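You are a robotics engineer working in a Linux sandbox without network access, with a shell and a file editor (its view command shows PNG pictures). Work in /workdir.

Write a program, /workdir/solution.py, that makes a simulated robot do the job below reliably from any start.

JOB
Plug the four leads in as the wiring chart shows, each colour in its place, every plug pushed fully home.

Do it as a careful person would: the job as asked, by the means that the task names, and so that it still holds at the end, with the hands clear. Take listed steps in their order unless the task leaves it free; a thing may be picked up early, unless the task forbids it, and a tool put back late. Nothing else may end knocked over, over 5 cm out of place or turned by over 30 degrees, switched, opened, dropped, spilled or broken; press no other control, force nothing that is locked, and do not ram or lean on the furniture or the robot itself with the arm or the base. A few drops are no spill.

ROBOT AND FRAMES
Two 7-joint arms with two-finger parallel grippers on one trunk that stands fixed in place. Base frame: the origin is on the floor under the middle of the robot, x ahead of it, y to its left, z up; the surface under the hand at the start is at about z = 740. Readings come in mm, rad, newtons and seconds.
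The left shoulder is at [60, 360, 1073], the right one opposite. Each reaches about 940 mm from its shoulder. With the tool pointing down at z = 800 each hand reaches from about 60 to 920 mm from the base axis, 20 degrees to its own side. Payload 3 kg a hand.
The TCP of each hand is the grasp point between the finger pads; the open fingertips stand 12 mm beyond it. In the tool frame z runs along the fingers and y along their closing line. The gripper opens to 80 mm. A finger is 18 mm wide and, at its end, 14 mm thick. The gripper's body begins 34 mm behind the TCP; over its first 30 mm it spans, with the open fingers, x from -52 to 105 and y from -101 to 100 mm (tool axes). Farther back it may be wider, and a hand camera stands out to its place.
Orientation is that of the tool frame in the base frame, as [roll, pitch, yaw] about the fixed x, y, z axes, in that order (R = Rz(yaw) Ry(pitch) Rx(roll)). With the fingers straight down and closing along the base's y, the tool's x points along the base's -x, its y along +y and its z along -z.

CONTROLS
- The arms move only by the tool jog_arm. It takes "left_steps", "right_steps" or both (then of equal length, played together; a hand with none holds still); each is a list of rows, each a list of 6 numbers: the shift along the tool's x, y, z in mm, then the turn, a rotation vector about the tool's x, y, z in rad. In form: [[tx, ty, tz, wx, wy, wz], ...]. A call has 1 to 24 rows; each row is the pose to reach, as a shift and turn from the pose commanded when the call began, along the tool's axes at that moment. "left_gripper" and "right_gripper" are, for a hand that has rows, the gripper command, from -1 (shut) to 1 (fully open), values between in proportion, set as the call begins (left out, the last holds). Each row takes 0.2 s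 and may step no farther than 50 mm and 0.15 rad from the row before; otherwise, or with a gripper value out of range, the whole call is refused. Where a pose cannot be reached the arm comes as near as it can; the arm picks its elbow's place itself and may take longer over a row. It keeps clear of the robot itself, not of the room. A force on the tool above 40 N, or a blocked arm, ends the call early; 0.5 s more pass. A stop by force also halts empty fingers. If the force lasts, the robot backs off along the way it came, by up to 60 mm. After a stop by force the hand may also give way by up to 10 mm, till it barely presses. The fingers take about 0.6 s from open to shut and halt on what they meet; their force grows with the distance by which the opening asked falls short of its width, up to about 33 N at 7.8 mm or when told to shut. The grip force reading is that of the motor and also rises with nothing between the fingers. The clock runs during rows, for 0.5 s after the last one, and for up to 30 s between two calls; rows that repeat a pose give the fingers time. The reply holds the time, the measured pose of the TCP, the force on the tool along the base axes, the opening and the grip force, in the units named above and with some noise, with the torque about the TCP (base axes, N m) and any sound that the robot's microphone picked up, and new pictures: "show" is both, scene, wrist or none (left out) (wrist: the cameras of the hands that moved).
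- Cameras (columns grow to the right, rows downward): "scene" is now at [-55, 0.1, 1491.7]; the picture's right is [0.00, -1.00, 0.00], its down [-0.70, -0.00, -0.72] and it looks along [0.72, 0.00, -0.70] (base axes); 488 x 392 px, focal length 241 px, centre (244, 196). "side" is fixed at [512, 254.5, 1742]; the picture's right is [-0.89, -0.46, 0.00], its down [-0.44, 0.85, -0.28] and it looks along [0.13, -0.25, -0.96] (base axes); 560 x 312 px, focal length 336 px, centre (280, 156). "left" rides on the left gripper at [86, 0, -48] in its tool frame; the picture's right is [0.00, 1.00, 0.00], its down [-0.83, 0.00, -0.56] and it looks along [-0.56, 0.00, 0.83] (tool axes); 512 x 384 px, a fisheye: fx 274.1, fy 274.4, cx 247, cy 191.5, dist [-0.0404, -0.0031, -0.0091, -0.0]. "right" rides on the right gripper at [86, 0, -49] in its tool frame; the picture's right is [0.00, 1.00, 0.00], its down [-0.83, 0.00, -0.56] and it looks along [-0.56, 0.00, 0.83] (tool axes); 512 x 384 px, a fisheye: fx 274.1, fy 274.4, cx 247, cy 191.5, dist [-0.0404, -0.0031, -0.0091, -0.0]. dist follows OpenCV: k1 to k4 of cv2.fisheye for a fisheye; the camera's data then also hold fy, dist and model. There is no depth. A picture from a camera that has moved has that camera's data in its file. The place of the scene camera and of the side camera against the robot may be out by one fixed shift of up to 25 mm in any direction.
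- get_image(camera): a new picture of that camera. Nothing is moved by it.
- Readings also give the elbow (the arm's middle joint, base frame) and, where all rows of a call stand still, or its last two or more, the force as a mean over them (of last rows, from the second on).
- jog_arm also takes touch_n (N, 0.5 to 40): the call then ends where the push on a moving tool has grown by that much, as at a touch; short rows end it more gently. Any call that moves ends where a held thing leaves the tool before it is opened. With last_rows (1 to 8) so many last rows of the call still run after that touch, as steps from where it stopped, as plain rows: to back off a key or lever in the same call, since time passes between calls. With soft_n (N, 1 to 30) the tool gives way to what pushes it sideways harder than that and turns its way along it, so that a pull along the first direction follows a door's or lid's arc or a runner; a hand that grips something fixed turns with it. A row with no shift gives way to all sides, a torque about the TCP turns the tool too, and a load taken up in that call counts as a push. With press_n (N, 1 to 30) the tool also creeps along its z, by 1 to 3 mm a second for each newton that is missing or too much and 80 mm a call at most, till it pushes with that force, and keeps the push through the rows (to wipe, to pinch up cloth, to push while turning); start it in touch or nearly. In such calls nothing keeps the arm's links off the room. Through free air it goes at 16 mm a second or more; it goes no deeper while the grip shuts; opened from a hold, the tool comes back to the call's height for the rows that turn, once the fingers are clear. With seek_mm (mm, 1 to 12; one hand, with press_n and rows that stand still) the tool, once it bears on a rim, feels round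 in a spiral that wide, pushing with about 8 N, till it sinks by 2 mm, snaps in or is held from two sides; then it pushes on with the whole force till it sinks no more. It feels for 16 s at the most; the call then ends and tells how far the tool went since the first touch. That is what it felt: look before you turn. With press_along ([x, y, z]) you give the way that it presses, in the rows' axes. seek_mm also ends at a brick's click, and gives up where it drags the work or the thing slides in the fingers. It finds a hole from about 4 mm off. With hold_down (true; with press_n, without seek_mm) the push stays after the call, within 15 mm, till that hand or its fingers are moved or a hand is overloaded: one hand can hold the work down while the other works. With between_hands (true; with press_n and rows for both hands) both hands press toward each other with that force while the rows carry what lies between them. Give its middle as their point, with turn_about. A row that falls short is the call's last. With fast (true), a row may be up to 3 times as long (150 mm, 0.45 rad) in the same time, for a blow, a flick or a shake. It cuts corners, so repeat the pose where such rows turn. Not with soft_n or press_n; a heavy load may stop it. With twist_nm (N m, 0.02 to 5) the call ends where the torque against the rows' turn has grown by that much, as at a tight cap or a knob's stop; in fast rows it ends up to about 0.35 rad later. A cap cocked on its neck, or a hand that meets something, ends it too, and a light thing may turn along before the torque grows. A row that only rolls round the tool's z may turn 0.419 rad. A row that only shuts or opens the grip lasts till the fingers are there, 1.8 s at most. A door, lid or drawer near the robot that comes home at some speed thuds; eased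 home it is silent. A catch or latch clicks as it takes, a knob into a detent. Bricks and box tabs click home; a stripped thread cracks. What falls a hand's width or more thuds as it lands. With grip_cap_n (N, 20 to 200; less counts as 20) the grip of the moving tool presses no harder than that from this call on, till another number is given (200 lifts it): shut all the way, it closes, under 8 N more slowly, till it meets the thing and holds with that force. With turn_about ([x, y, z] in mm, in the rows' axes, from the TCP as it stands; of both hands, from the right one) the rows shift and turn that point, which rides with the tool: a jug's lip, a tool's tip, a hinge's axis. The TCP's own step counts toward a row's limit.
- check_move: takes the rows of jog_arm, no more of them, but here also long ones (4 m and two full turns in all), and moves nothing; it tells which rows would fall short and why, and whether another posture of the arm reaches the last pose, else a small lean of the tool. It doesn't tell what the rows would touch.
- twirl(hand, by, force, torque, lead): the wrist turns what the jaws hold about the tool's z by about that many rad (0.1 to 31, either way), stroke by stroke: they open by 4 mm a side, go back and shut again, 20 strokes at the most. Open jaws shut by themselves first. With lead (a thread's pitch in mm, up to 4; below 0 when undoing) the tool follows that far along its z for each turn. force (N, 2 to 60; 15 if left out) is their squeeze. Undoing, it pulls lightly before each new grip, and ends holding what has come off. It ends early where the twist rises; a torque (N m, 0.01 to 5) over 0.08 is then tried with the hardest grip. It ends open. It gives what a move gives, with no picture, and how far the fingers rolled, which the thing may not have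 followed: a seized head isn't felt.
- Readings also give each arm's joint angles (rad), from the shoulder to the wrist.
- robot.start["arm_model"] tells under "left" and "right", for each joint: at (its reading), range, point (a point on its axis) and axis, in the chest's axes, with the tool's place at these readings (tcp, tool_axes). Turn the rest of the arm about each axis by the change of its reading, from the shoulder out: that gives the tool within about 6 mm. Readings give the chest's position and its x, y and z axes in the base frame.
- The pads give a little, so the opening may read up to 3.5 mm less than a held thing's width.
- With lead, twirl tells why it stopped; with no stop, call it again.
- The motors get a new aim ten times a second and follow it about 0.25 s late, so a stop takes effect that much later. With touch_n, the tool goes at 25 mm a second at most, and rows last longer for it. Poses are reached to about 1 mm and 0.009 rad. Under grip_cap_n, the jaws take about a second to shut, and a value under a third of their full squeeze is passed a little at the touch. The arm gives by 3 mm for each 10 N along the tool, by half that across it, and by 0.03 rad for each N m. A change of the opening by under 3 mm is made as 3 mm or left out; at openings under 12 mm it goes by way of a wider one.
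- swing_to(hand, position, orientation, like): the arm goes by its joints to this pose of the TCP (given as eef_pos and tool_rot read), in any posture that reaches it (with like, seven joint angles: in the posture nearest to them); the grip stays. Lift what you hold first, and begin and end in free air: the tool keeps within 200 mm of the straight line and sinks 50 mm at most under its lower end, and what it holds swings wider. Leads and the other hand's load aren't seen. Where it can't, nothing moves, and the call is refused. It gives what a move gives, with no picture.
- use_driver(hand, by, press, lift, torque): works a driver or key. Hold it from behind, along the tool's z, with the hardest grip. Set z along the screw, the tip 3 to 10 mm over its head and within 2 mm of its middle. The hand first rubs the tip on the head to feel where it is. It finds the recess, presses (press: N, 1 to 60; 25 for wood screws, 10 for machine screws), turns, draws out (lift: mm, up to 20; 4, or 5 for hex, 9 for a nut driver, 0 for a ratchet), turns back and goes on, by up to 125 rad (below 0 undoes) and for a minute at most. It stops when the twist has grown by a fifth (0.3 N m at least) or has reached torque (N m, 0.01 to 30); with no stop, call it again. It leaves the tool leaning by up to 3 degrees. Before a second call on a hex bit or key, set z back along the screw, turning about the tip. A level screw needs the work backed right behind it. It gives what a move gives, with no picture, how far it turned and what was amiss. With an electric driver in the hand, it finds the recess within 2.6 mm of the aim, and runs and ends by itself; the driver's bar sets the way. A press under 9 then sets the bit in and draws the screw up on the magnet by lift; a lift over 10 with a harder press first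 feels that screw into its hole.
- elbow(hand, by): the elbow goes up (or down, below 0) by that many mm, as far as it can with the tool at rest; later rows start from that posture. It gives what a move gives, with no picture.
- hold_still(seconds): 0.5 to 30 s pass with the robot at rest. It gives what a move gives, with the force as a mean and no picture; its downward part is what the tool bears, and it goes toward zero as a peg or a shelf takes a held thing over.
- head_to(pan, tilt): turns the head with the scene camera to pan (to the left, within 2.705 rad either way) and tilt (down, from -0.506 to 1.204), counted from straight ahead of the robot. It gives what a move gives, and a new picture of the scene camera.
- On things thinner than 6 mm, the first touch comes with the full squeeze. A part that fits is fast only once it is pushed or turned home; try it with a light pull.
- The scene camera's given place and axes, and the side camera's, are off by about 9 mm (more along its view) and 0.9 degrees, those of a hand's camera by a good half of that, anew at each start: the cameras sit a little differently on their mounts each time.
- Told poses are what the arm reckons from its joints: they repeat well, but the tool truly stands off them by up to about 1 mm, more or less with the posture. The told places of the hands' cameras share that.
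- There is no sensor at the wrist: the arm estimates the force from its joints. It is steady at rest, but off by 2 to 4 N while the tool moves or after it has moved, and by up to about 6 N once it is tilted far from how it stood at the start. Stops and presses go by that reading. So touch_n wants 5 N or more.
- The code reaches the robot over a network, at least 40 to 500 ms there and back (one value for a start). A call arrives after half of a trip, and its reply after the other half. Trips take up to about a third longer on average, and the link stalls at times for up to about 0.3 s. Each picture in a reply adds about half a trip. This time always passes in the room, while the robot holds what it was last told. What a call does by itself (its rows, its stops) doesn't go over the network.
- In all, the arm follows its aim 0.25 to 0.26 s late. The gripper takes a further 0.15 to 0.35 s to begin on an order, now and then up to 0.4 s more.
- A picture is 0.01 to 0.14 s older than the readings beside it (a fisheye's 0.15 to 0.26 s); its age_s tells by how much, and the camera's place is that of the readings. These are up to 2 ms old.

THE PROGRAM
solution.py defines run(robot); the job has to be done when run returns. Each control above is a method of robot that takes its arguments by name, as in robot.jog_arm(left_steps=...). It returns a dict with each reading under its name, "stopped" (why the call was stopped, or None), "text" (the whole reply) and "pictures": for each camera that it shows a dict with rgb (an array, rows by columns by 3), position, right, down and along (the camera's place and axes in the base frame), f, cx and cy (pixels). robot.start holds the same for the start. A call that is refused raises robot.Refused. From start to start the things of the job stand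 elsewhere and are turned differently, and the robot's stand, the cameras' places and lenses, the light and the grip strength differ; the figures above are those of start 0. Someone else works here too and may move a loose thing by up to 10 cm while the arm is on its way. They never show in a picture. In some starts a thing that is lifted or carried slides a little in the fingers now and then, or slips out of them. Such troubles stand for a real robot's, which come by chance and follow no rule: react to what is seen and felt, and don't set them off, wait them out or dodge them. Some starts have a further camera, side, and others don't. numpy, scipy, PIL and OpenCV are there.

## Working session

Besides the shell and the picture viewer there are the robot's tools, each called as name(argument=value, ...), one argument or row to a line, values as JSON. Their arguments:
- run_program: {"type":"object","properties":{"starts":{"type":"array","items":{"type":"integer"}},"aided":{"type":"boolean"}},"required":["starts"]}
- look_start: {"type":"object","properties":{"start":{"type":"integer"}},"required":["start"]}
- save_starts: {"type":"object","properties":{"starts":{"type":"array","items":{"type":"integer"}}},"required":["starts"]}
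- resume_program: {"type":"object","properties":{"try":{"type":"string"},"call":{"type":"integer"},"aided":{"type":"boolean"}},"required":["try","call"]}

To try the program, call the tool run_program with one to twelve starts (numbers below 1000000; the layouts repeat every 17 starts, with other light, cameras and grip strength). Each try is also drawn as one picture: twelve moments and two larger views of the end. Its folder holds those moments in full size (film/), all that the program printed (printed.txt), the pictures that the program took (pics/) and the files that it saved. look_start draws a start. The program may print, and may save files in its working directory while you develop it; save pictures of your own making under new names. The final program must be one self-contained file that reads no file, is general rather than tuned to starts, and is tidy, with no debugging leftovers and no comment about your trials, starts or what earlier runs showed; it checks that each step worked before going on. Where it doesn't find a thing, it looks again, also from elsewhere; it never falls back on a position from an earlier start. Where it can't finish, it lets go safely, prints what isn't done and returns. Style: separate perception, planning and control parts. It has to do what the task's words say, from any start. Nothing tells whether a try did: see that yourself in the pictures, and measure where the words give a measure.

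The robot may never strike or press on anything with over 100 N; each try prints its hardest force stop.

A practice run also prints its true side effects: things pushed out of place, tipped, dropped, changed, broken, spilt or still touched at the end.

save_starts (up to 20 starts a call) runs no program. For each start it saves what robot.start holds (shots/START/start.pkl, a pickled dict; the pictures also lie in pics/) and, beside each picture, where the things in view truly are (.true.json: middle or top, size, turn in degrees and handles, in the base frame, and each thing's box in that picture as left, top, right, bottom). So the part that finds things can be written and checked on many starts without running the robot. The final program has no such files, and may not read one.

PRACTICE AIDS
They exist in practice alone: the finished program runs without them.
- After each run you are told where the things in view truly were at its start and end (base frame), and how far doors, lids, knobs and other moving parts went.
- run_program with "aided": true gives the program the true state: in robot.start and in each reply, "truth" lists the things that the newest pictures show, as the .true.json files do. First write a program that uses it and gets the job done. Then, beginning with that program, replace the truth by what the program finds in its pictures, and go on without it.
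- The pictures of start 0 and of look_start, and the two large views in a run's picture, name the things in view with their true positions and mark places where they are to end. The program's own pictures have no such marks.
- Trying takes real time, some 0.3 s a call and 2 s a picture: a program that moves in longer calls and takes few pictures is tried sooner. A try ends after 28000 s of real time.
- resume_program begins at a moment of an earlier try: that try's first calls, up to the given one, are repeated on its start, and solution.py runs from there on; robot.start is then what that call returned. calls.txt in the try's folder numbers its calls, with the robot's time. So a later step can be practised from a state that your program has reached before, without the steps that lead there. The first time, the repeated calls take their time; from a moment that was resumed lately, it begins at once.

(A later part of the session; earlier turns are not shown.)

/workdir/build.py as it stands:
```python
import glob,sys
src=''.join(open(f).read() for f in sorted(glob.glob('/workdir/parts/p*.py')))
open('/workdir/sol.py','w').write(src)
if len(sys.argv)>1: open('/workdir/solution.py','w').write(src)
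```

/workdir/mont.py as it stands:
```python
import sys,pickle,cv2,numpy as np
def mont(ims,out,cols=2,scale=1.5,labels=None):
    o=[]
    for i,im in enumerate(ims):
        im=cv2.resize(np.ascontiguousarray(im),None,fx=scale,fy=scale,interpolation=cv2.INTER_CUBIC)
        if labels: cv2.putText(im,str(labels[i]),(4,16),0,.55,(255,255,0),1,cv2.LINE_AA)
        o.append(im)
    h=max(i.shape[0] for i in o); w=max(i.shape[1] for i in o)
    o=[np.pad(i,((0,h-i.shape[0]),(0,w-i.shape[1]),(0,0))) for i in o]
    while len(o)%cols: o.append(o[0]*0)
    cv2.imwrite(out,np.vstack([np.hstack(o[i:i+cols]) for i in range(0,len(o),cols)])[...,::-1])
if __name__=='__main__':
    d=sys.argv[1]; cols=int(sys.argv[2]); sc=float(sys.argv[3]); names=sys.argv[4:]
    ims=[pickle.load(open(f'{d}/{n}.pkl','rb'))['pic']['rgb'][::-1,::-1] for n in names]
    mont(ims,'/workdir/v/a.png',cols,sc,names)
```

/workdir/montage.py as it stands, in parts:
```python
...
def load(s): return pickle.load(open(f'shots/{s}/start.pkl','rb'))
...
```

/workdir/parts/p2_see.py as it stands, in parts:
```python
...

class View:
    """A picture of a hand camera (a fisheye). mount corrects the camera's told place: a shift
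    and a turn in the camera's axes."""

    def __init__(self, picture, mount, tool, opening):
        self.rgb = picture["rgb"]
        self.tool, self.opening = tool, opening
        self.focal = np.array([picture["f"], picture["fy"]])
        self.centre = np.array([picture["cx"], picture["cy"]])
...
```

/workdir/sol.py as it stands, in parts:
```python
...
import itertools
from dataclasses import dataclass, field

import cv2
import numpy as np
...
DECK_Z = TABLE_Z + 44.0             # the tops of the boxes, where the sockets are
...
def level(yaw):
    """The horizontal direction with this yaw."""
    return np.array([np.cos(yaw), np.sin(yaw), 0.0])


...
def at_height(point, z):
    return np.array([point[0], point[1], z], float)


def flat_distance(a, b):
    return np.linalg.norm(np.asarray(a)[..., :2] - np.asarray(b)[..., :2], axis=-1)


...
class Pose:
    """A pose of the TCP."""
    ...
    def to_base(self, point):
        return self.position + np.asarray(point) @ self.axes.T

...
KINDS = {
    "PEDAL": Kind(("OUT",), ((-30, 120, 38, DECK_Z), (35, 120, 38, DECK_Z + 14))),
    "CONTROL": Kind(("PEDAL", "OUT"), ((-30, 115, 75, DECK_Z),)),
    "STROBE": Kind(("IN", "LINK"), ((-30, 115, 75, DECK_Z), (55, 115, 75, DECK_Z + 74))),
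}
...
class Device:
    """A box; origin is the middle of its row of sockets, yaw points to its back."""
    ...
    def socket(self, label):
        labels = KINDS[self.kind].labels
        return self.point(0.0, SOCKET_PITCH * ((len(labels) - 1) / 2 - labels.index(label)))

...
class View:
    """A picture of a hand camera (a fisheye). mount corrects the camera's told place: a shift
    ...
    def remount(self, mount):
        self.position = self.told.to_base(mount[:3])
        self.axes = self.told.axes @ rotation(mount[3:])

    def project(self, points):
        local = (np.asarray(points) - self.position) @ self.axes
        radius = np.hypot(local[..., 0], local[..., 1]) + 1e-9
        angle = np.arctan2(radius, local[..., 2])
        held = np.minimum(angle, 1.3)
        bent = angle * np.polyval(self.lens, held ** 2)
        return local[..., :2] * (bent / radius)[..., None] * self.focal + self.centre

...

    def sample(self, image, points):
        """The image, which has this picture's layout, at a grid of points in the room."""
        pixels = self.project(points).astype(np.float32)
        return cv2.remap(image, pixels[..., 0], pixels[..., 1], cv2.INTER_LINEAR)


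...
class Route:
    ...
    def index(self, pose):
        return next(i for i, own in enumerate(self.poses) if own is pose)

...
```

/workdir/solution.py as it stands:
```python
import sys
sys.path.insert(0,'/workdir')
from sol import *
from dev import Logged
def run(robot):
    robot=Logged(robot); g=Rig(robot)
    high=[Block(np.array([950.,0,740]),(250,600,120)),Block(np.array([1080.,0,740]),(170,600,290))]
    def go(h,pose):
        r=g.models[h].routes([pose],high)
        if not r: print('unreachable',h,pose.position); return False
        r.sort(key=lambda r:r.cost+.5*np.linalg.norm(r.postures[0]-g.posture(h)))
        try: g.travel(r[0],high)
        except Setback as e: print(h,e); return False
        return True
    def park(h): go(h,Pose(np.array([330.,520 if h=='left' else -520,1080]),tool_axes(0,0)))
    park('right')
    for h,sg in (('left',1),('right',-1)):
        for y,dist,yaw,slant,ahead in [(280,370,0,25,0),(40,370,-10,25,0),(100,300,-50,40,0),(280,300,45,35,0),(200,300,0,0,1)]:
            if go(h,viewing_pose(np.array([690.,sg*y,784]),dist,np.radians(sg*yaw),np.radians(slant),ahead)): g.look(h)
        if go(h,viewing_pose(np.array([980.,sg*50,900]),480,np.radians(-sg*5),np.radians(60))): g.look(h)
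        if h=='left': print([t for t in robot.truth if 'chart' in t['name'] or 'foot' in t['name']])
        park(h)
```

View /workdir/v/a.png

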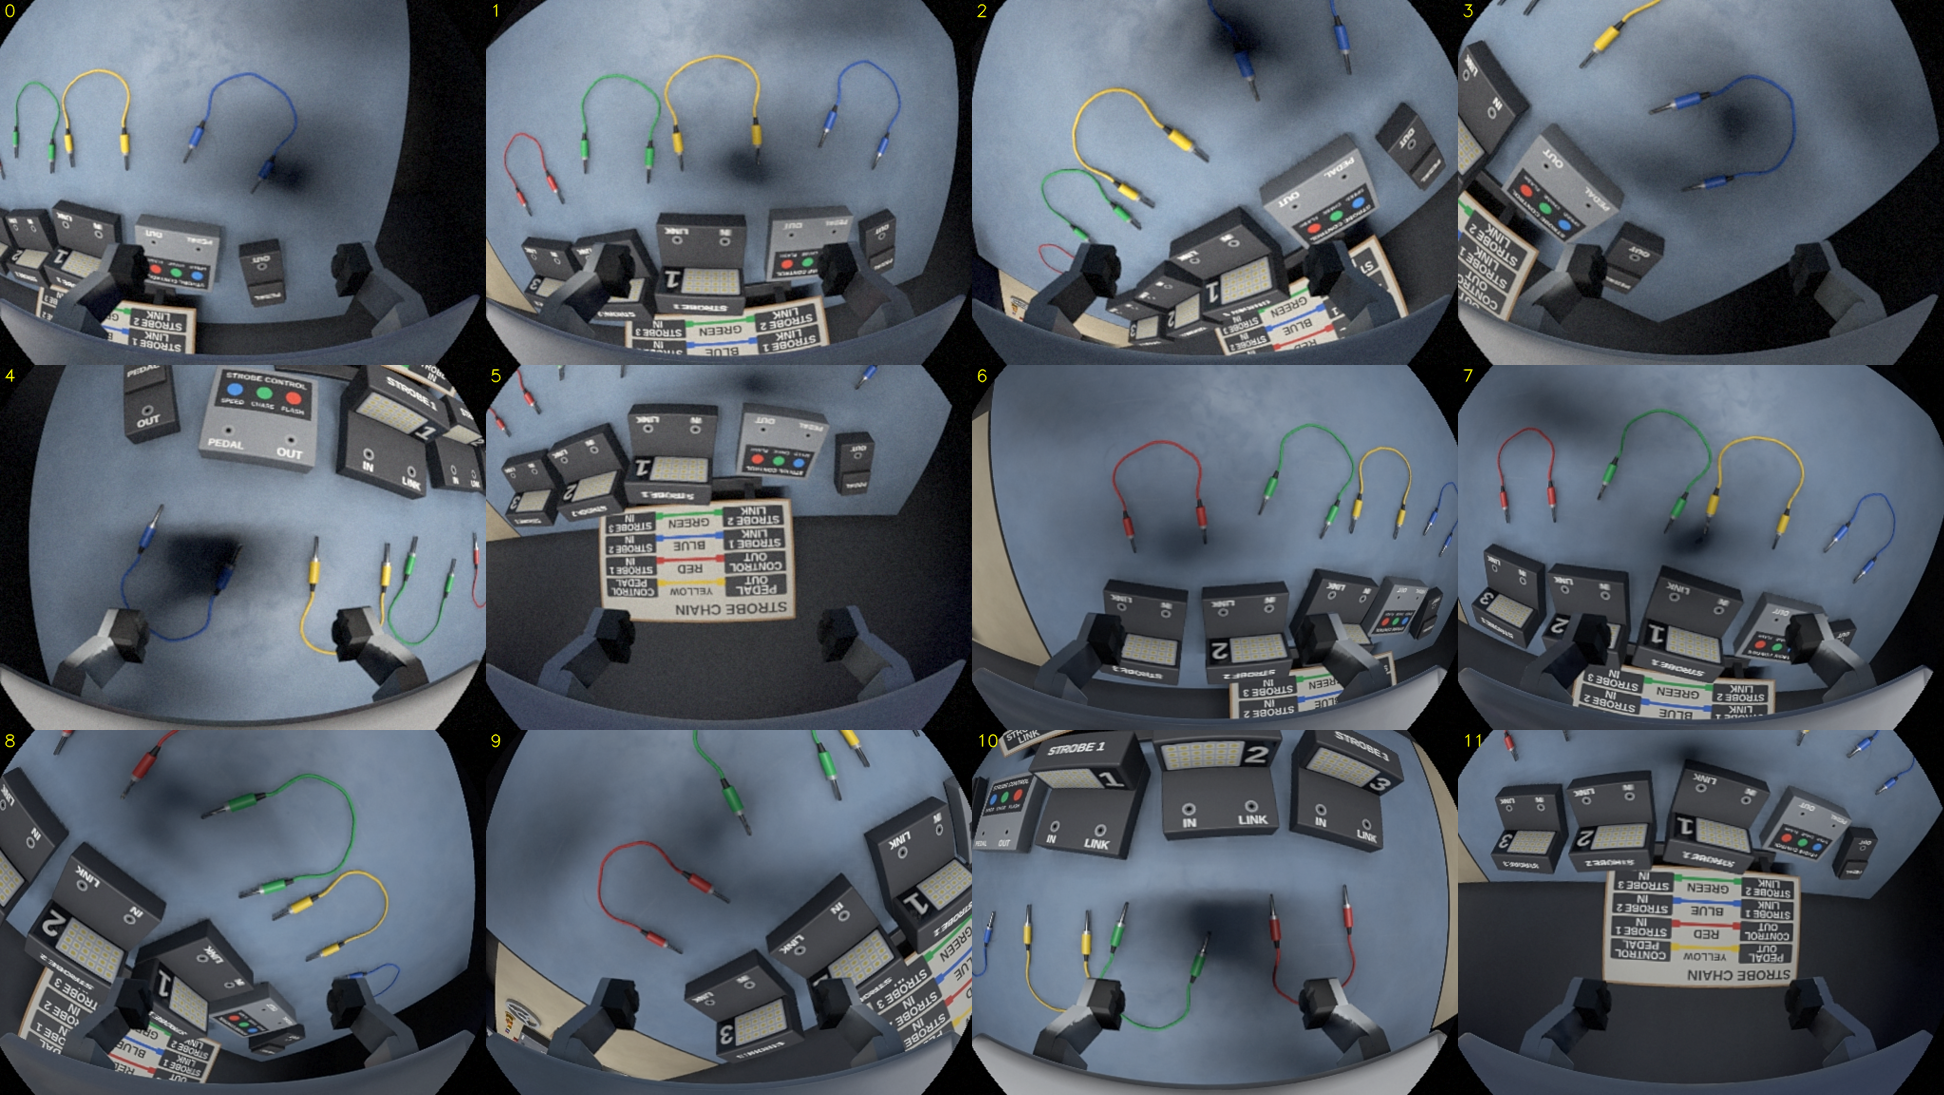

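```bash
cd /workdir && python3 - <<'E'
import re
s=open('parts/p2_see.py').read()
s=s[:s.index('    def sample')]+'''    def on_level(self, pixels, z):
        """Where the pixels' rays meet the horizontal plane at this height."""
        rays = self.rays(pixels)
        return self.position + rays * ((z - self.position[2]) / np.minimum(rays[..., 2:], -1e-3))

    def sample(self, image, points):
        """The image, which has this picture's layout, at a grid of points in the room."""
        pixels = self.project(points).astype(np.float32)
        return cv2.remap(image, pixels[..., 0], pixels[..., 1], cv2.INTER_LINEAR)

    @cached_property
    def grey(self):
        """The logarithm of the brightness, in which shadows keep their contrast."""
        return np.log(self.rgb.mean(2, dtype=np.float32) + 12.0)

    @cached_property
    def clear(self):
        """1 where the picture shows the room, 0 where it shows the hand or is vignetted."""
        hand = np.zeros(self.rgb.shape[:2], np.uint8)
        parts = [[(x, y + dy, z) for x in (-60, 22) for dy in (0, 20) for z in (-33, -50)]
                 for y in range(-110, 110, 20)]
        parts += [[(x, side * (self.opening / 2 + y), z) for x in (-half, half) for y, z, half in section]
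                  for side in (-1, 1) for section in (((-1, 13, 10), (16, 13, 10), (-1, -10, 10), (18, -10, 10)),
                                                      ((2, -10, 11), (18, -6, 11), (12, -36, 13), (32, -32, 13)))]
        for part in parts:
            corners = self.project(self.tool.to_base(part))
            cv2.fillConvexPoly(hand, cv2.convexHull(corners.astype(np.int32)), 1)
        hand[np.maximum.accumulate(hand, 0).astype(bool) & (np.arange(len(hand)) > 340)[:, None]] = 1
        return 1.0 - cv2.dilate(hand, np.ones((15, 15), np.uint8)).astype(np.float32)
'''
open('parts/p2_see.py','w').write(s)
b=open('parts/p1_base.py').read()
b=b.replace("from dataclasses import dataclass, field\n","from dataclasses import dataclass, field\nfrom functools import cache, cached_property\n")
open('parts/p1_base.py','w').write(b)
E
python3 build.py
cat > dl.py <<'E'
import pickle,glob,sys,os,time
from sol import *
from mont import mont
np.set_printoptions(precision=2,suppress=True,linewidth=170)
def ld(f): return pickle.load(open(f,'rb'))
def gam(im,g): return (255*(im/255.)**g).astype(np.uint8)
def view(d,mount=None):
    h=d['cam']; s=d['state']
    return View(d['pic'],np.zeros(6) if mount is None else mount,Pose(np.array(s[h+'_eef_pos']),Rotation.from_euler('xyz',s[h+'_tool_rot']).as_matrix()),s[h+'_width'])
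S8=[0,2,4,5,9,11,13,16,120,122,128,130]
def survey(s): return [ld(f'/workdir/runs/008_start{s}/d{n}.pkl') for n in range(12)]
def true_devices(ds):
    o={}
    for d in ds:
        for t in d['truth'] or []:
            if t['name'] in('foot switch','strobe controller') or t['name'].startswith('strobe ') :
                yaw=np.radians(t['yaw']+90); o[t['name']]=(at_height(np.array(t['centre'])-42.5*level(yaw),784),yaw)
    return o
E
python3 - <<'E'
from dl import *
ims=[]
for s in S8:
    ds=survey(s)
    for n in (1,10):
        v=view(ds[n]); im=gam(v.rgb,.7).copy()
        c,_=cv2.findContours((v.clear<.5).astype(np.uint8),cv2.RETR_LIST,cv2.CHAIN_APPROX_NONE); cv2.drawContours(im,c,-1,(255,0,0),1)
        ims.append(im)
mont(ims,'v/a.png',6,.62)
print({t['name'] for d in ds for t in d['truth']})
E
```

```text
Traceback (most recent call last):
  File "<stdin>", line 7, in <module>
  File "/workdir/sol.py", line 261, in clear
    parts += [[(x, side * (self.opening / 2 + y), z) for x in (-half, half) for y, z, half in section]
                                                                ^^^^
NameError: name 'half' is not defined
```

View /workdir/v/a.png

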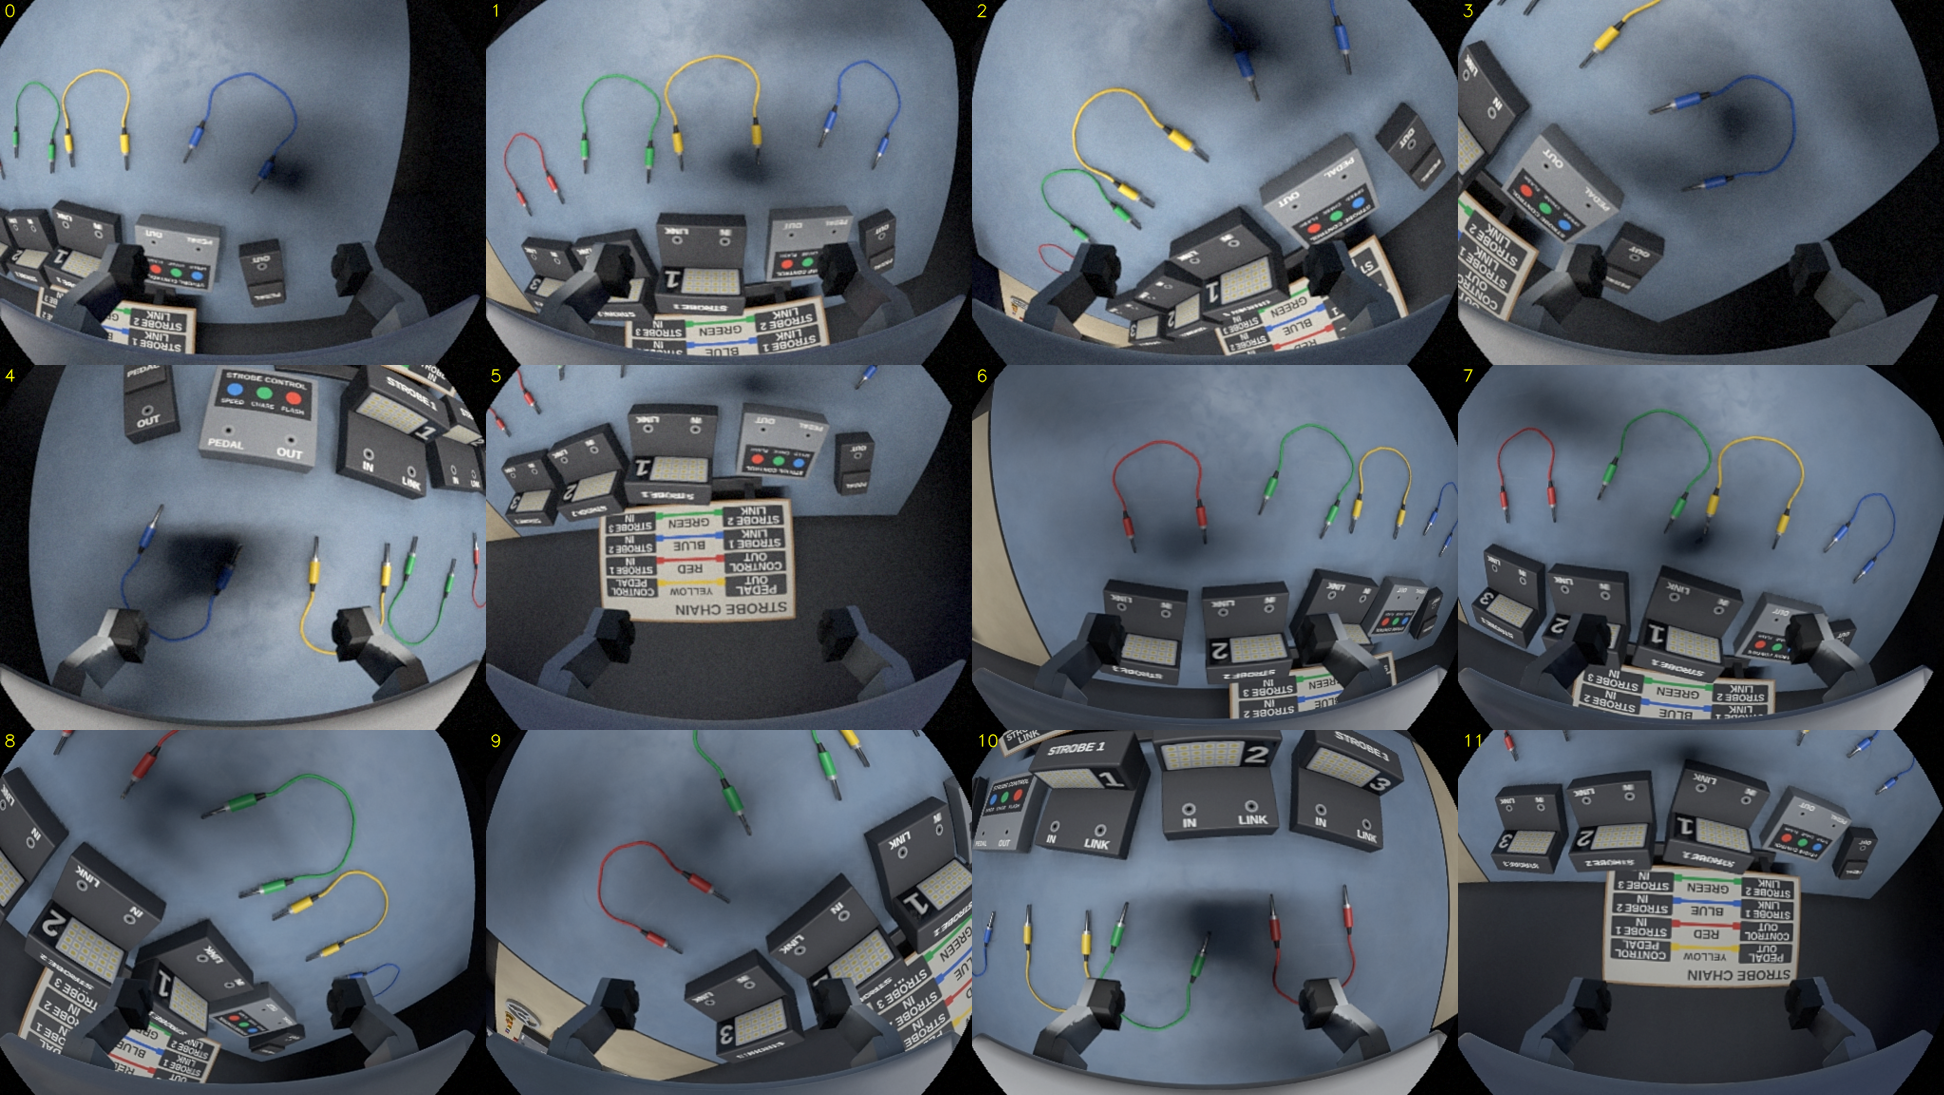

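```bash
cd /workdir && python3 - <<'E'
s=open('parts/p2_see.py').read()
s=s[:s.index('    @cached_property\n    def clear')]+'''    @cached_property
    def clear(self):
        """1 where the picture shows the room, 0 where it shows the hand."""
        hand = np.zeros(self.rgb.shape[:2], np.uint8)
        edge = self.project(self.tool.to_base([(20, y, -34) for y in range(-130, 131, 10)]))
        cv2.fillPoly(hand, [np.vstack([edge, [(999, 999), (-999, 999)]]).astype(np.int32)], 1)
        for side, section in itertools.product((-1, 1), FINGER_SECTIONS):
            corners = [(x, side * (self.opening / 2 + y), z) for x in (-10, 10) for y, z in section]
            pixels = self.project(self.tool.to_base(corners)).astype(np.int32)
            cv2.fillConvexPoly(hand, cv2.convexHull(pixels), 1)
        return 1.0 - cv2.dilate(hand, np.ones((17, 17), np.uint8)).astype(np.float32)
'''
s=s.replace('''class View:''','''FINGER_SECTIONS = (((0, 12), (14, 12), (0, -10), (16, -8)), ((2, -10), (16, -6), (12, -36), (30, -30)))


class View:''')
open('parts/p2_see.py','w').write(s)
E
python3 build.py
python3 - <<'E'
from dl import *
ims=[]
for s in S8:
    ds=survey(s)
    for n in (1,10):
        v=view(ds[n]); im=gam(v.rgb,.7).copy()
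        c,_=cv2.findContours((v.clear<.5).astype(np.uint8),cv2.RETR_LIST,cv2.CHAIN_APPROX_NONE); cv2.drawContours(im,c,-1,(255,0,0),2)
        ims.append(im)
mont(ims,'v/a.png',6,.6)
print({t['name'] for d in ds for t in d['truth']})
E
```

```text
{'green plug', 'blue lead', 'blue plug', 'third strobe', 'foot switch', 'yellow lead', 'red lead', 'red plug', 'green lead', 'first strobe', 'yellow plug', 'strobe controller', 'second strobe'}
```

View /workdir/v/a.png

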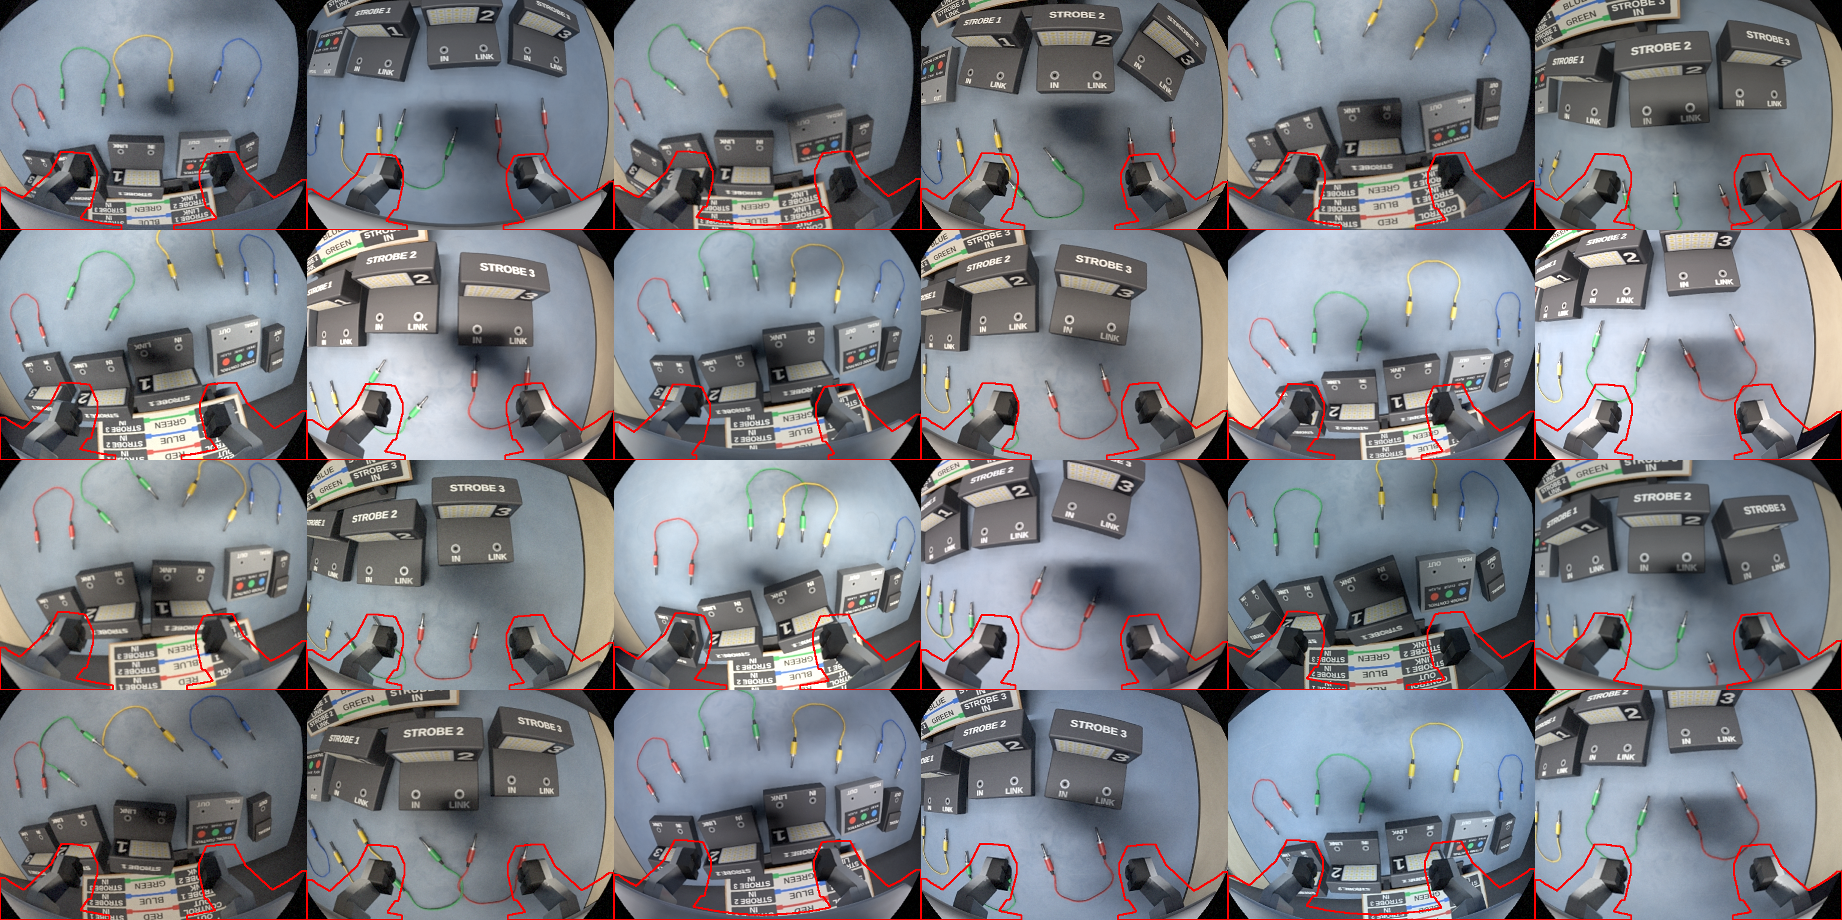

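```bash
cd /workdir && sed -i 's/(20, y, -34) for y/(20, y, -27) for y/' parts/p2_see.py && python3 build.py && sed -i "s/or t\['name'\].startswith('strobe ') :/or t['name'].endswith(' strobe'):/" dl.py && python3 - <<'E'
from dl import *
ims=[]
for s in (0,5,120,128):
    ds=survey(s); T=true_devices(ds)
    for name,ns in (('foot switch',(0,3)),('strobe controller',(0,4)),('second strobe',(7,10))):
        o,yaw=T[name]; D=Device('STROBE',o,yaw)
        b,l=np.meshgrid(np.arange(120,-45,-.6),np.arange(90,-90,-.6),indexing='ij')
        P=o+b[...,None]*level(yaw)+l[...,None]*level(yaw+np.pi/2)
        for n in ns:
            v=view(ds[n]); ims.append(gam(v.sample(v.rgb,P),.7))
mont(ims,'v/a.png',6,1)
E
```

```text
(no output)
```

View /workdir/v/a.png

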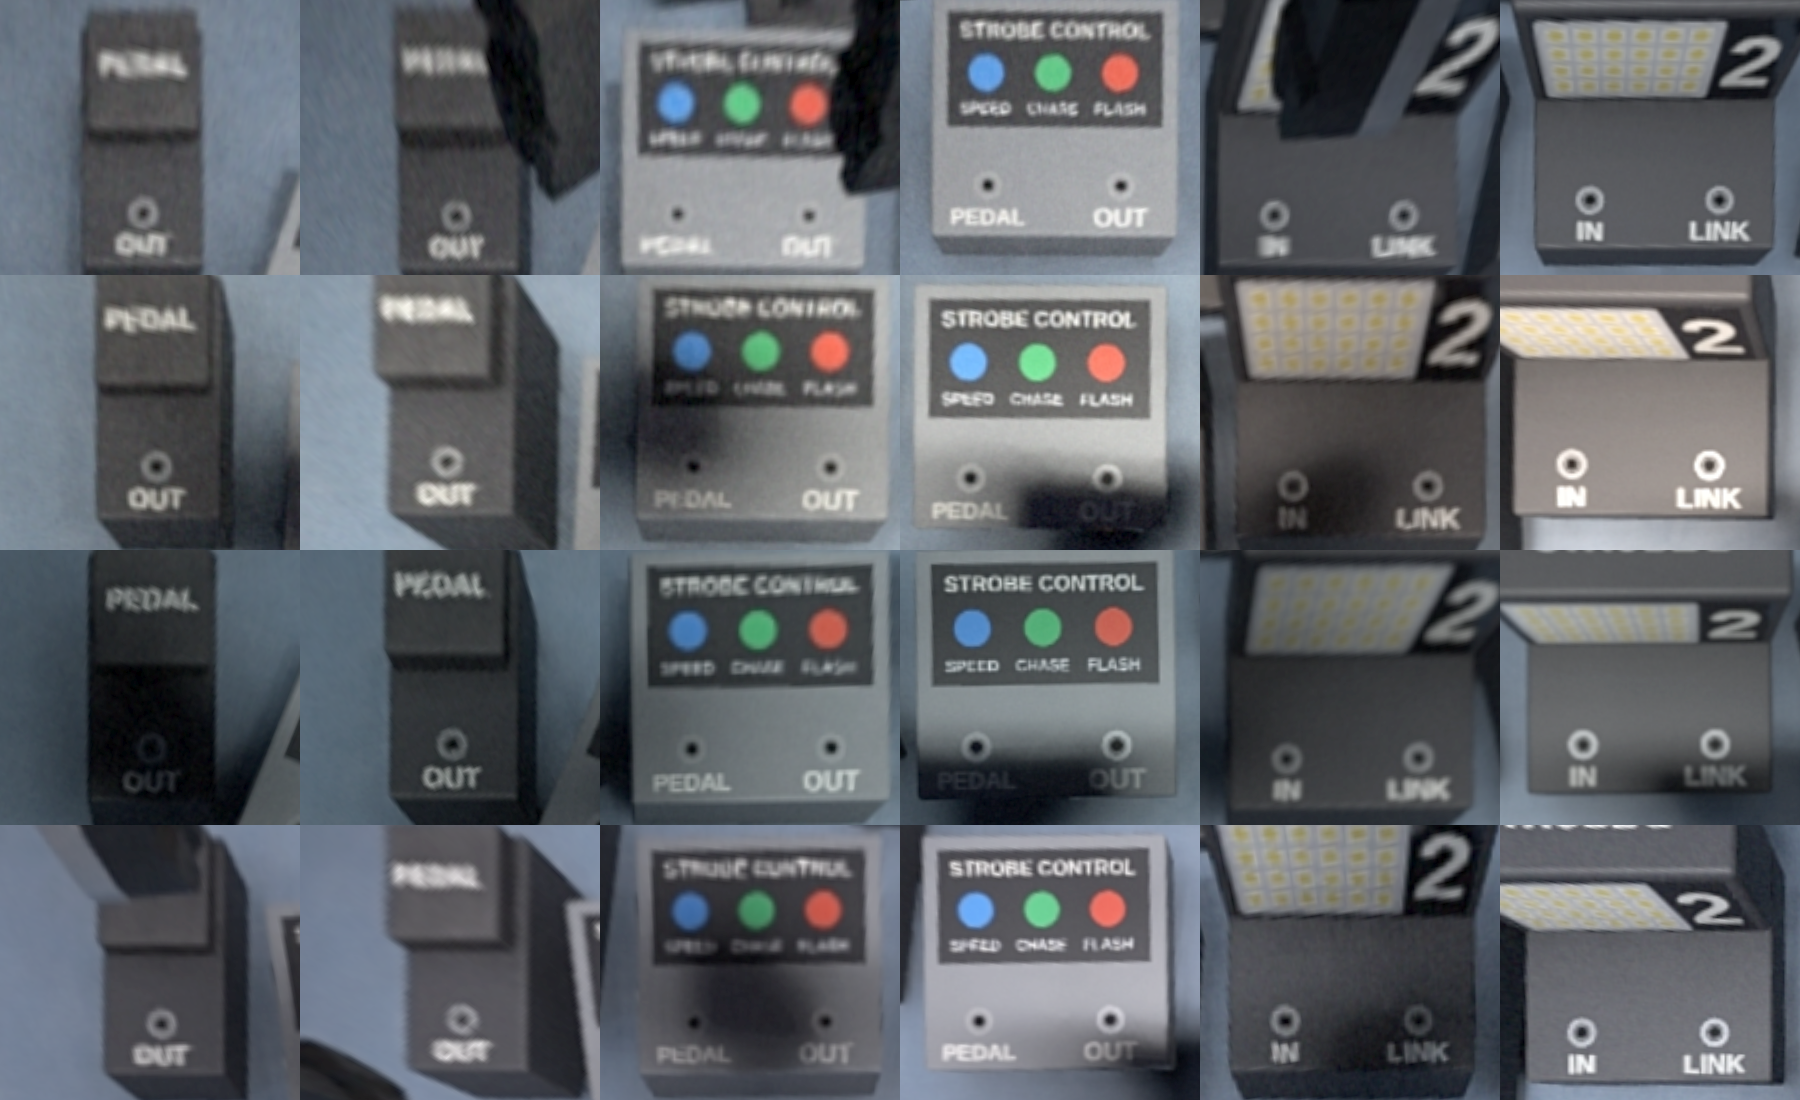

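```bash
cd /workdir && cat > parts/p2b_sockets.py <<'E'


def plane_grid(middle, up, right, height, width, step):
    """Points in rows and columns, as a picture of this plane would have them."""
    rows = np.arange(-round(height / 2 / step), round(height / 2 / step) + 1) * step
    columns = np.arange(-round(width / 2 / step), round(width / 2 / step) + 1) * step
    return middle - rows[:, None, None] * up + columns[None, :, None] * right


def level_grid(middle, yaw, height, width, step):
    return plane_grid(middle, level(yaw), level(yaw - np.pi / 2), height, width, step)


def blurred(image, sigma):
    return cv2.GaussianBlur(image, (0, 0), sigma)


def likeness(image, pattern):
    """The normalised correlation with the pattern, at each place of the pattern's middle."""
    rows, columns = (size // 2 for size in pattern.shape)
    scores = np.nan_to_num(cv2.matchTemplate(image, pattern, cv2.TM_CCOEFF_NORMED))
    return np.pad(scores, ((rows, rows), (columns, columns)))


@cache
def lettering(text, height, width):
    """Bold white capitals that fill a picture of this size."""
    sheet = np.zeros((200, 130 * len(text)), np.uint8)
    left = 20
    for letter in text:
        cv2.putText(sheet, letter, (left, 150), cv2.FONT_HERSHEY_SIMPLEX, 4.0, 255, 19, cv2.LINE_AA)
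        (advance, _), _ = cv2.getTextSize(letter, cv2.FONT_HERSHEY_SIMPLEX, 4.0, 1)
        left += advance + 6
    x, y, w, h = cv2.boundingRect(sheet)
    return cv2.resize(sheet[y:y + h, x:x + w], (width, height), interpolation=cv2.INTER_AREA) / np.float32(255)


# ---- Sockets and boxes

LABEL_SIZES = {"IN": (11.5, 16.0), "LINK": (11.5, 36.5), "OUT": (11.3, 32.0), "PEDAL": (9.7, 44.5)}
LABEL_OFFSET = 18.5                 # a label's middle lies so far in front of its socket
MARK_OFFSET = 8.0                   # and the middle of the pattern of both so far


@dataclass
class Mark:
    """A socket, with its label, as one picture shows it."""
    label: str
    view: View
    pixel: np.ndarray
    yaw: float
    score: float

    @property
    def place(self):
        return self.view.on_level(self.pixel, DECK_Z)


def ring_pattern(grid, ring):
    radius = np.linalg.norm(grid, axis=-1)
    return np.interp(radius, [3.0, 4.0, 5.2, 5.8, 8.2, 8.8], [-0.9, -0.3, 0.2 * ring, ring, ring, 0.0]).astype(np.float32)


def detail(image, step):
    """The image without its noise and without its shadows' slow changes."""
    return blurred(image, 0.7 / step) - blurred(image, 5.0 / step)


@cache
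def mark_pattern(label, step):
    fine = step / 5
    grid = level_grid(-MARK_OFFSET * level(0.0), 0.0, 60.0, 70.0, fine)
    pattern = ring_pattern(grid, 0.15 if label == "PEDAL" else 0.6)
    height, width = (round(size / fine) for size in LABEL_SIZES[label])
    top = (len(pattern) - height) // 2 + round((LABEL_OFFSET - MARK_OFFSET) / fine)
    left = (pattern.shape[1] - width) // 2
    pattern[top:top + height, left:left + width] = lettering(label, height, width)
    pattern = detail(blurred(pattern, 0.8 / fine), fine)
    rows, columns = (size // 2 + 5 * np.arange(-round(half / step), round(half / step) + 1)
                     for size, half in zip(pattern.shape, (20.0, 26.0)))
    return pattern[np.ix_(rows, columns)]


def centre_ring(view, place):
    """The pixel of the middle of the socket near this place."""
    step = 0.25
    grid = level_grid(place, 0.0, 27.0, 27.0, step)
    image = view.sample(view.grey, grid)
    offsets = level_grid(np.zeros(3), 0.0, 20.0, 20.0, step)
    patterns = [blurred(ring_pattern(offsets, ring), 0.9 / step) for ring in (0.1, 0.7)]
    scores = max((likeness(image - blurred(image, 8.0 / step), pattern) for pattern in patterns), key=np.max)
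    return view.project(grid[np.unravel_index(scores.argmax(), scores.shape)]), scores.max()


def find_marks(view, middle, size, yaws, least=0.6):
    """The sockets that the picture shows within a square of this size."""
    step = 1.25
    found = []
    for yaw in yaws:
        grid = level_grid(at_height(middle, DECK_Z), yaw, size, size, step)
        image = detail(view.sample(view.grey, grid), step)
        shown = cv2.blur(view.sample(view.clear, grid), (33, 33)) > 0.9
        for label in LABEL_SIZES:
            scores = likeness(image, mark_pattern(label, step)) * shown
            peaks = (scores > least) & (scores == cv2.dilate(scores, np.ones((9, 9), np.uint8)))
            found += [(score, label, yaw, place + MARK_OFFSET * level(yaw))
                      for score, place in zip(scores[peaks], grid[peaks])]
    marks = []
    for score, label, yaw, place in sorted(found, key=lambda hit: -hit[0]):
        if all(flat_distance(place, mark.place) > 40.0 for mark in marks):
            pixel, roundness = centre_ring(view, place)
            marks.append(Mark(label, view, pixel, yaw, score))
            marks[-1].roundness = roundness
    return marks
E
python3 build.py; cat > t_marks.py <<'E'
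from dl import *
NAMES={'foot switch':'PEDAL','strobe controller':'CONTROL'}
def true_sockets(ds):
    o=[]
    for n,(p,y) in true_devices(ds).items():
        D=Device(NAMES.get(n,'STROBE'),p,y)
        o+=[(l,D.socket(l),y,n) for l in KINDS[D.kind].labels]
    return o
if __name__=='__main__':
  R=[];ALL={}
  for s in S8:
    ds=survey(s); T=true_sockets(ds); t=time.time()
    for n,d in enumerate(ds):
        v=view(d); m=find_marks(v,np.array([760,np.clip(v.position[1],-300,300),0]),700,np.radians(np.arange(-42,43,7)),.45)
        ALL[s,n]=[(k.label,k.pixel,k.yaw,k.score,k.roundness) for k in m]
        for k in m:
            b=min(T,key=lambda t:flat_distance(t[1],k.place)); e=flat_distance(b[1],k.place)
            R.append((s,n,e<28,b[0]==k.label,k.score,k.roundness,np.linalg.norm(k.place-v.position),e,np.degrees(k.yaw-b[2]),list(LABEL_SIZES).index(k.label)))
    print(s,round(time.time()-t,1),end='; ')
  R=np.array(R); pickle.dump((R,ALL),open('marks.pkl','wb'))
  good=(R[:,2]>0)&(R[:,3]>0); wl=(R[:,2]>0)&(R[:,3]==0); bad=R[:,2]==0
  bins=np.arange(.45,1,.05); print(); print(bins)
  for n,m in (('good',good),('wrong label',wl),('false',bad)): print(n,np.histogram(R[m,4],bins)[0],'round',np.histogram(R[m,5],np.arange(0,1.01,.1))[0])
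  for i,l in enumerate(LABEL_SIZES): print(l,np.histogram(R[good&(R[:,9]==i),4],bins)[0])
E
python3 t_marks.py
```

```text
0 13.0; 2 13.2; 4 13.9; 5 13.9; 9 14.2; 11 14.0; 13 14.5; 16 14.2; 120 15.9; 122 14.8; 128 15.6; 130 14.9; 
[0.45 0.5  0.55 0.6  0.65 0.7  0.75 0.8  0.85 0.9  0.95]
good [  9   8   7  16  24 102 232 282 128   4] round [  0   0   0   0   0   0   8  24 339 441]
wrong label [27 31 15 11  5  0  0  0  0  0] round [ 0  0  0  0  0  1  1 15 34 38]
false [326  94  46   8   1   0   0   0   0   0] round [  3  69  58  18  21  12  10  87 184  13]
IN [  1   2   0   8   7  29  65 126  72   4]
LINK [  6   5   6   3   5  26  71 121  53   0]
OUT [ 2  0  1  2  8 31 59 24  3  0]
PEDAL [ 0  1  0  3  4 16 37 11  0  0]
```

```bash
cd /workdir && cat > t_ba.py <<'E'
from dl import *
from t_marks import true_sockets
R,ALL=ld('marks.pkl')
def ba(marks,hands,freez=False):
    tracks=[]
    for k,h in sorted(zip(marks,hands),key=lambda a:-a[0].score):
        for t in tracks:
            if t[0][0].label==k.label and flat_distance(t[0][0].place,k.place)<45: t.append((k,h)); break
        else: tracks.append([(k,h)])
    P0=np.array([np.median([k.place for k,_ in t],0)[:2] for t in tracks])
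    pairs=[(i,j) for i in range(len(tracks)) for j in range(len(tracks)) if (tracks[i][0][0].label,tracks[j][0][0].label) in(('IN','LINK'),('PEDAL','OUT')) and np.linalg.norm(P0[i]-80*level(tracks[i][0][0].yaw+np.pi/2)[:2]-P0[j])<30]
    sig=np.array([4,4,4,.008,.008,.008])
    def res(x,raw=False):
        M={'left':x[:6]*sig,'right':x[6:12]*sig}; P=x[13:].reshape(-1,2); z=784+x[12]*(5 if freez else .01)
        r=[]
        for t,p in zip(tracks,P):
            for k,h in t:
                k.view.remount(M[h]); r.append(k.view.project(np.r_[p,z])-k.pixel)
        if raw: return np.array(r)
        return np.r_[np.ravel(r)/.5,[(np.linalg.norm(P[i]-P[j])-80)/.3 for i,j in pairs],x[:13]]
    x=least_squares(res,np.r_[np.zeros(13),P0.ravel()]).x
    x=least_squares(res,x,loss='soft_l1',f_scale=1.5).x
    return x[:6]*sig,x[6:12]*sig,x[12]*5,x[13:].reshape(-1,2),tracks,res(x,True)
if __name__=='__main__':
  MO={}
  for s in S8:
    ds=survey(s); T=true_sockets(ds); marks=[];hands=[]
    for n,d in enumerate(ds):
        v=view(d)
        for l,px,yaw,sc,ro in ALL[s,n]:
            if sc>.68: marks.append(Mark(l,v,px,yaw,sc)); hands.append(d['cam'])
    t=time.time()
    _,_,z,*_=ba(marks,hands,True)
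    ml,mr,_,P,tr,r=ba(marks,hands); MO[s]=dict(left=ml,right=mr)
    E=np.array([p-min(T,key=lambda t:np.linalg.norm(t[1][:2]-p))[1][:2] for p in P])
    print(s,len(marks),len(P),'res',np.percentile(np.linalg.norm(r,axis=1),[50,90,100]),'z%.1f'%z,'mean',E.mean(0),'max',np.abs(E).max(0),'L',ml[:3],np.degrees(ml[3:]),'R',mr[:3],np.degrees(mr[3:]))
  pickle.dump(MO,open('mounts.pkl','wb'))
E
python3 t_ba.py
```

```text
0 66 9 res [0.49 0.88 1.07] z0.3 mean [ 0.58 -1.23] max [3.23 1.61] L [ 0.53  7.25 -1.86] [ 0.11 -0.59  0.21] R [-0.4   4.34 -7.9 ] [-0.04 -0.33  0.04]
2 66 10 res [0.35 0.92 1.6 ] z2.5 mean [ 0.99 -0.38] max [2.07 1.26] L [-1.54  0.52 11.17] [-0.04  0.06  0.75] R [2.95 1.67 0.04] [-0.08 -0.06  0.26]
4 60 9 res [0.42 0.93 1.28] z-1.4 mean [ 0.48 -0.31] max [1.6  0.61] L [-2.28  6.91 -0.27] [-0.15  0.24  0.14] R [ 3.73 -1.51  4.45] [ 0.28 -0.37 -0.04]
5 61 9 res [0.74 1.37 2.08] z-1.0 mean [ 0.18 -0.47] max [1.55 1.2 ] L [-0.72 -3.83  6.08] [-0.07  0.83  0.14] R [2.34 4.49 8.02] [-0.33  0.17  0.13]
9 65 9 res [0.37 0.71 1.23] z2.4 mean [-0.02 -0.68] max [0.77 1.31] L [  3.12   2.69 -14.04] [0.18 0.51 0.5 ] R [-5.11  1.79  0.6 ] [-0.34 -0.21 -0.2 ]
11 61 9 res [0.48 0.89 1.15] z2.8 mean [-0.41 -1.6 ] max [1.24 3.5 ] L [ 1.04  0.11 -1.14] [-0.13  0.66 -0.08] R [ 4.31 -1.98  1.92] [ 0.25 -0.41  0.53]
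13 58 9 res [0.26 0.47 0.5 ] z-0.0 mean [-0.22  0.89] max [1.46 2.05] L [ 4.11  2.88 -1.04] [-0.01  0.07 -0.29] R [ 0.82 -1.92 -4.93] [ 0.15  0.42 -0.44]
16 64 9 res [0.23 0.56 0.91] z1.7 mean [ 0.56 -0.61] max [1.13 1.36] L [2.88 3.21 7.79] [ 0.53  0.51 -0.25] R [2.38 1.52 3.62] [-0.09  0.21 -0.08]
120 64 9 res [0.4  0.68 1.23] z0.9 mean [ 0.21 -0.99] max [1.25 1.37] L [ 1.67  3.41 15.07] [0.54 0.14 0.24] R [ 2.67  5.23 -3.05] [ 0.15 -0.12  0.22]
122 67 9 res [0.38 1.02 1.14] z1.1 mean [0.04 0.47] max [1.24 0.72] L [ 7.22 -2.88 -1.2 ] [-0.2  -0.11  0.52] R [ 0.96 -0.27  7.49] [ 0.37 -0.65  0.05]
128 65 9 res [0.61 1.12 1.66] z0.3 mean [0.85 0.29] max [2.66 0.96] L [ 3.7   4.9  -4.94] [0.68 0.23 0.29] R [ 1.22 -3.19 -1.98] [0.   0.01 0.19]
130 63 9 res [0.26 0.46 0.63] z0.7 mean [ 1.39 -0.36] max [2.09 0.85] L [ 4.41 -4.03 -3.2 ] [-0.   -0.6  -0.38] R [-2.74 -0.28  6.34] [-0.23  0.02  0.3 ]
```

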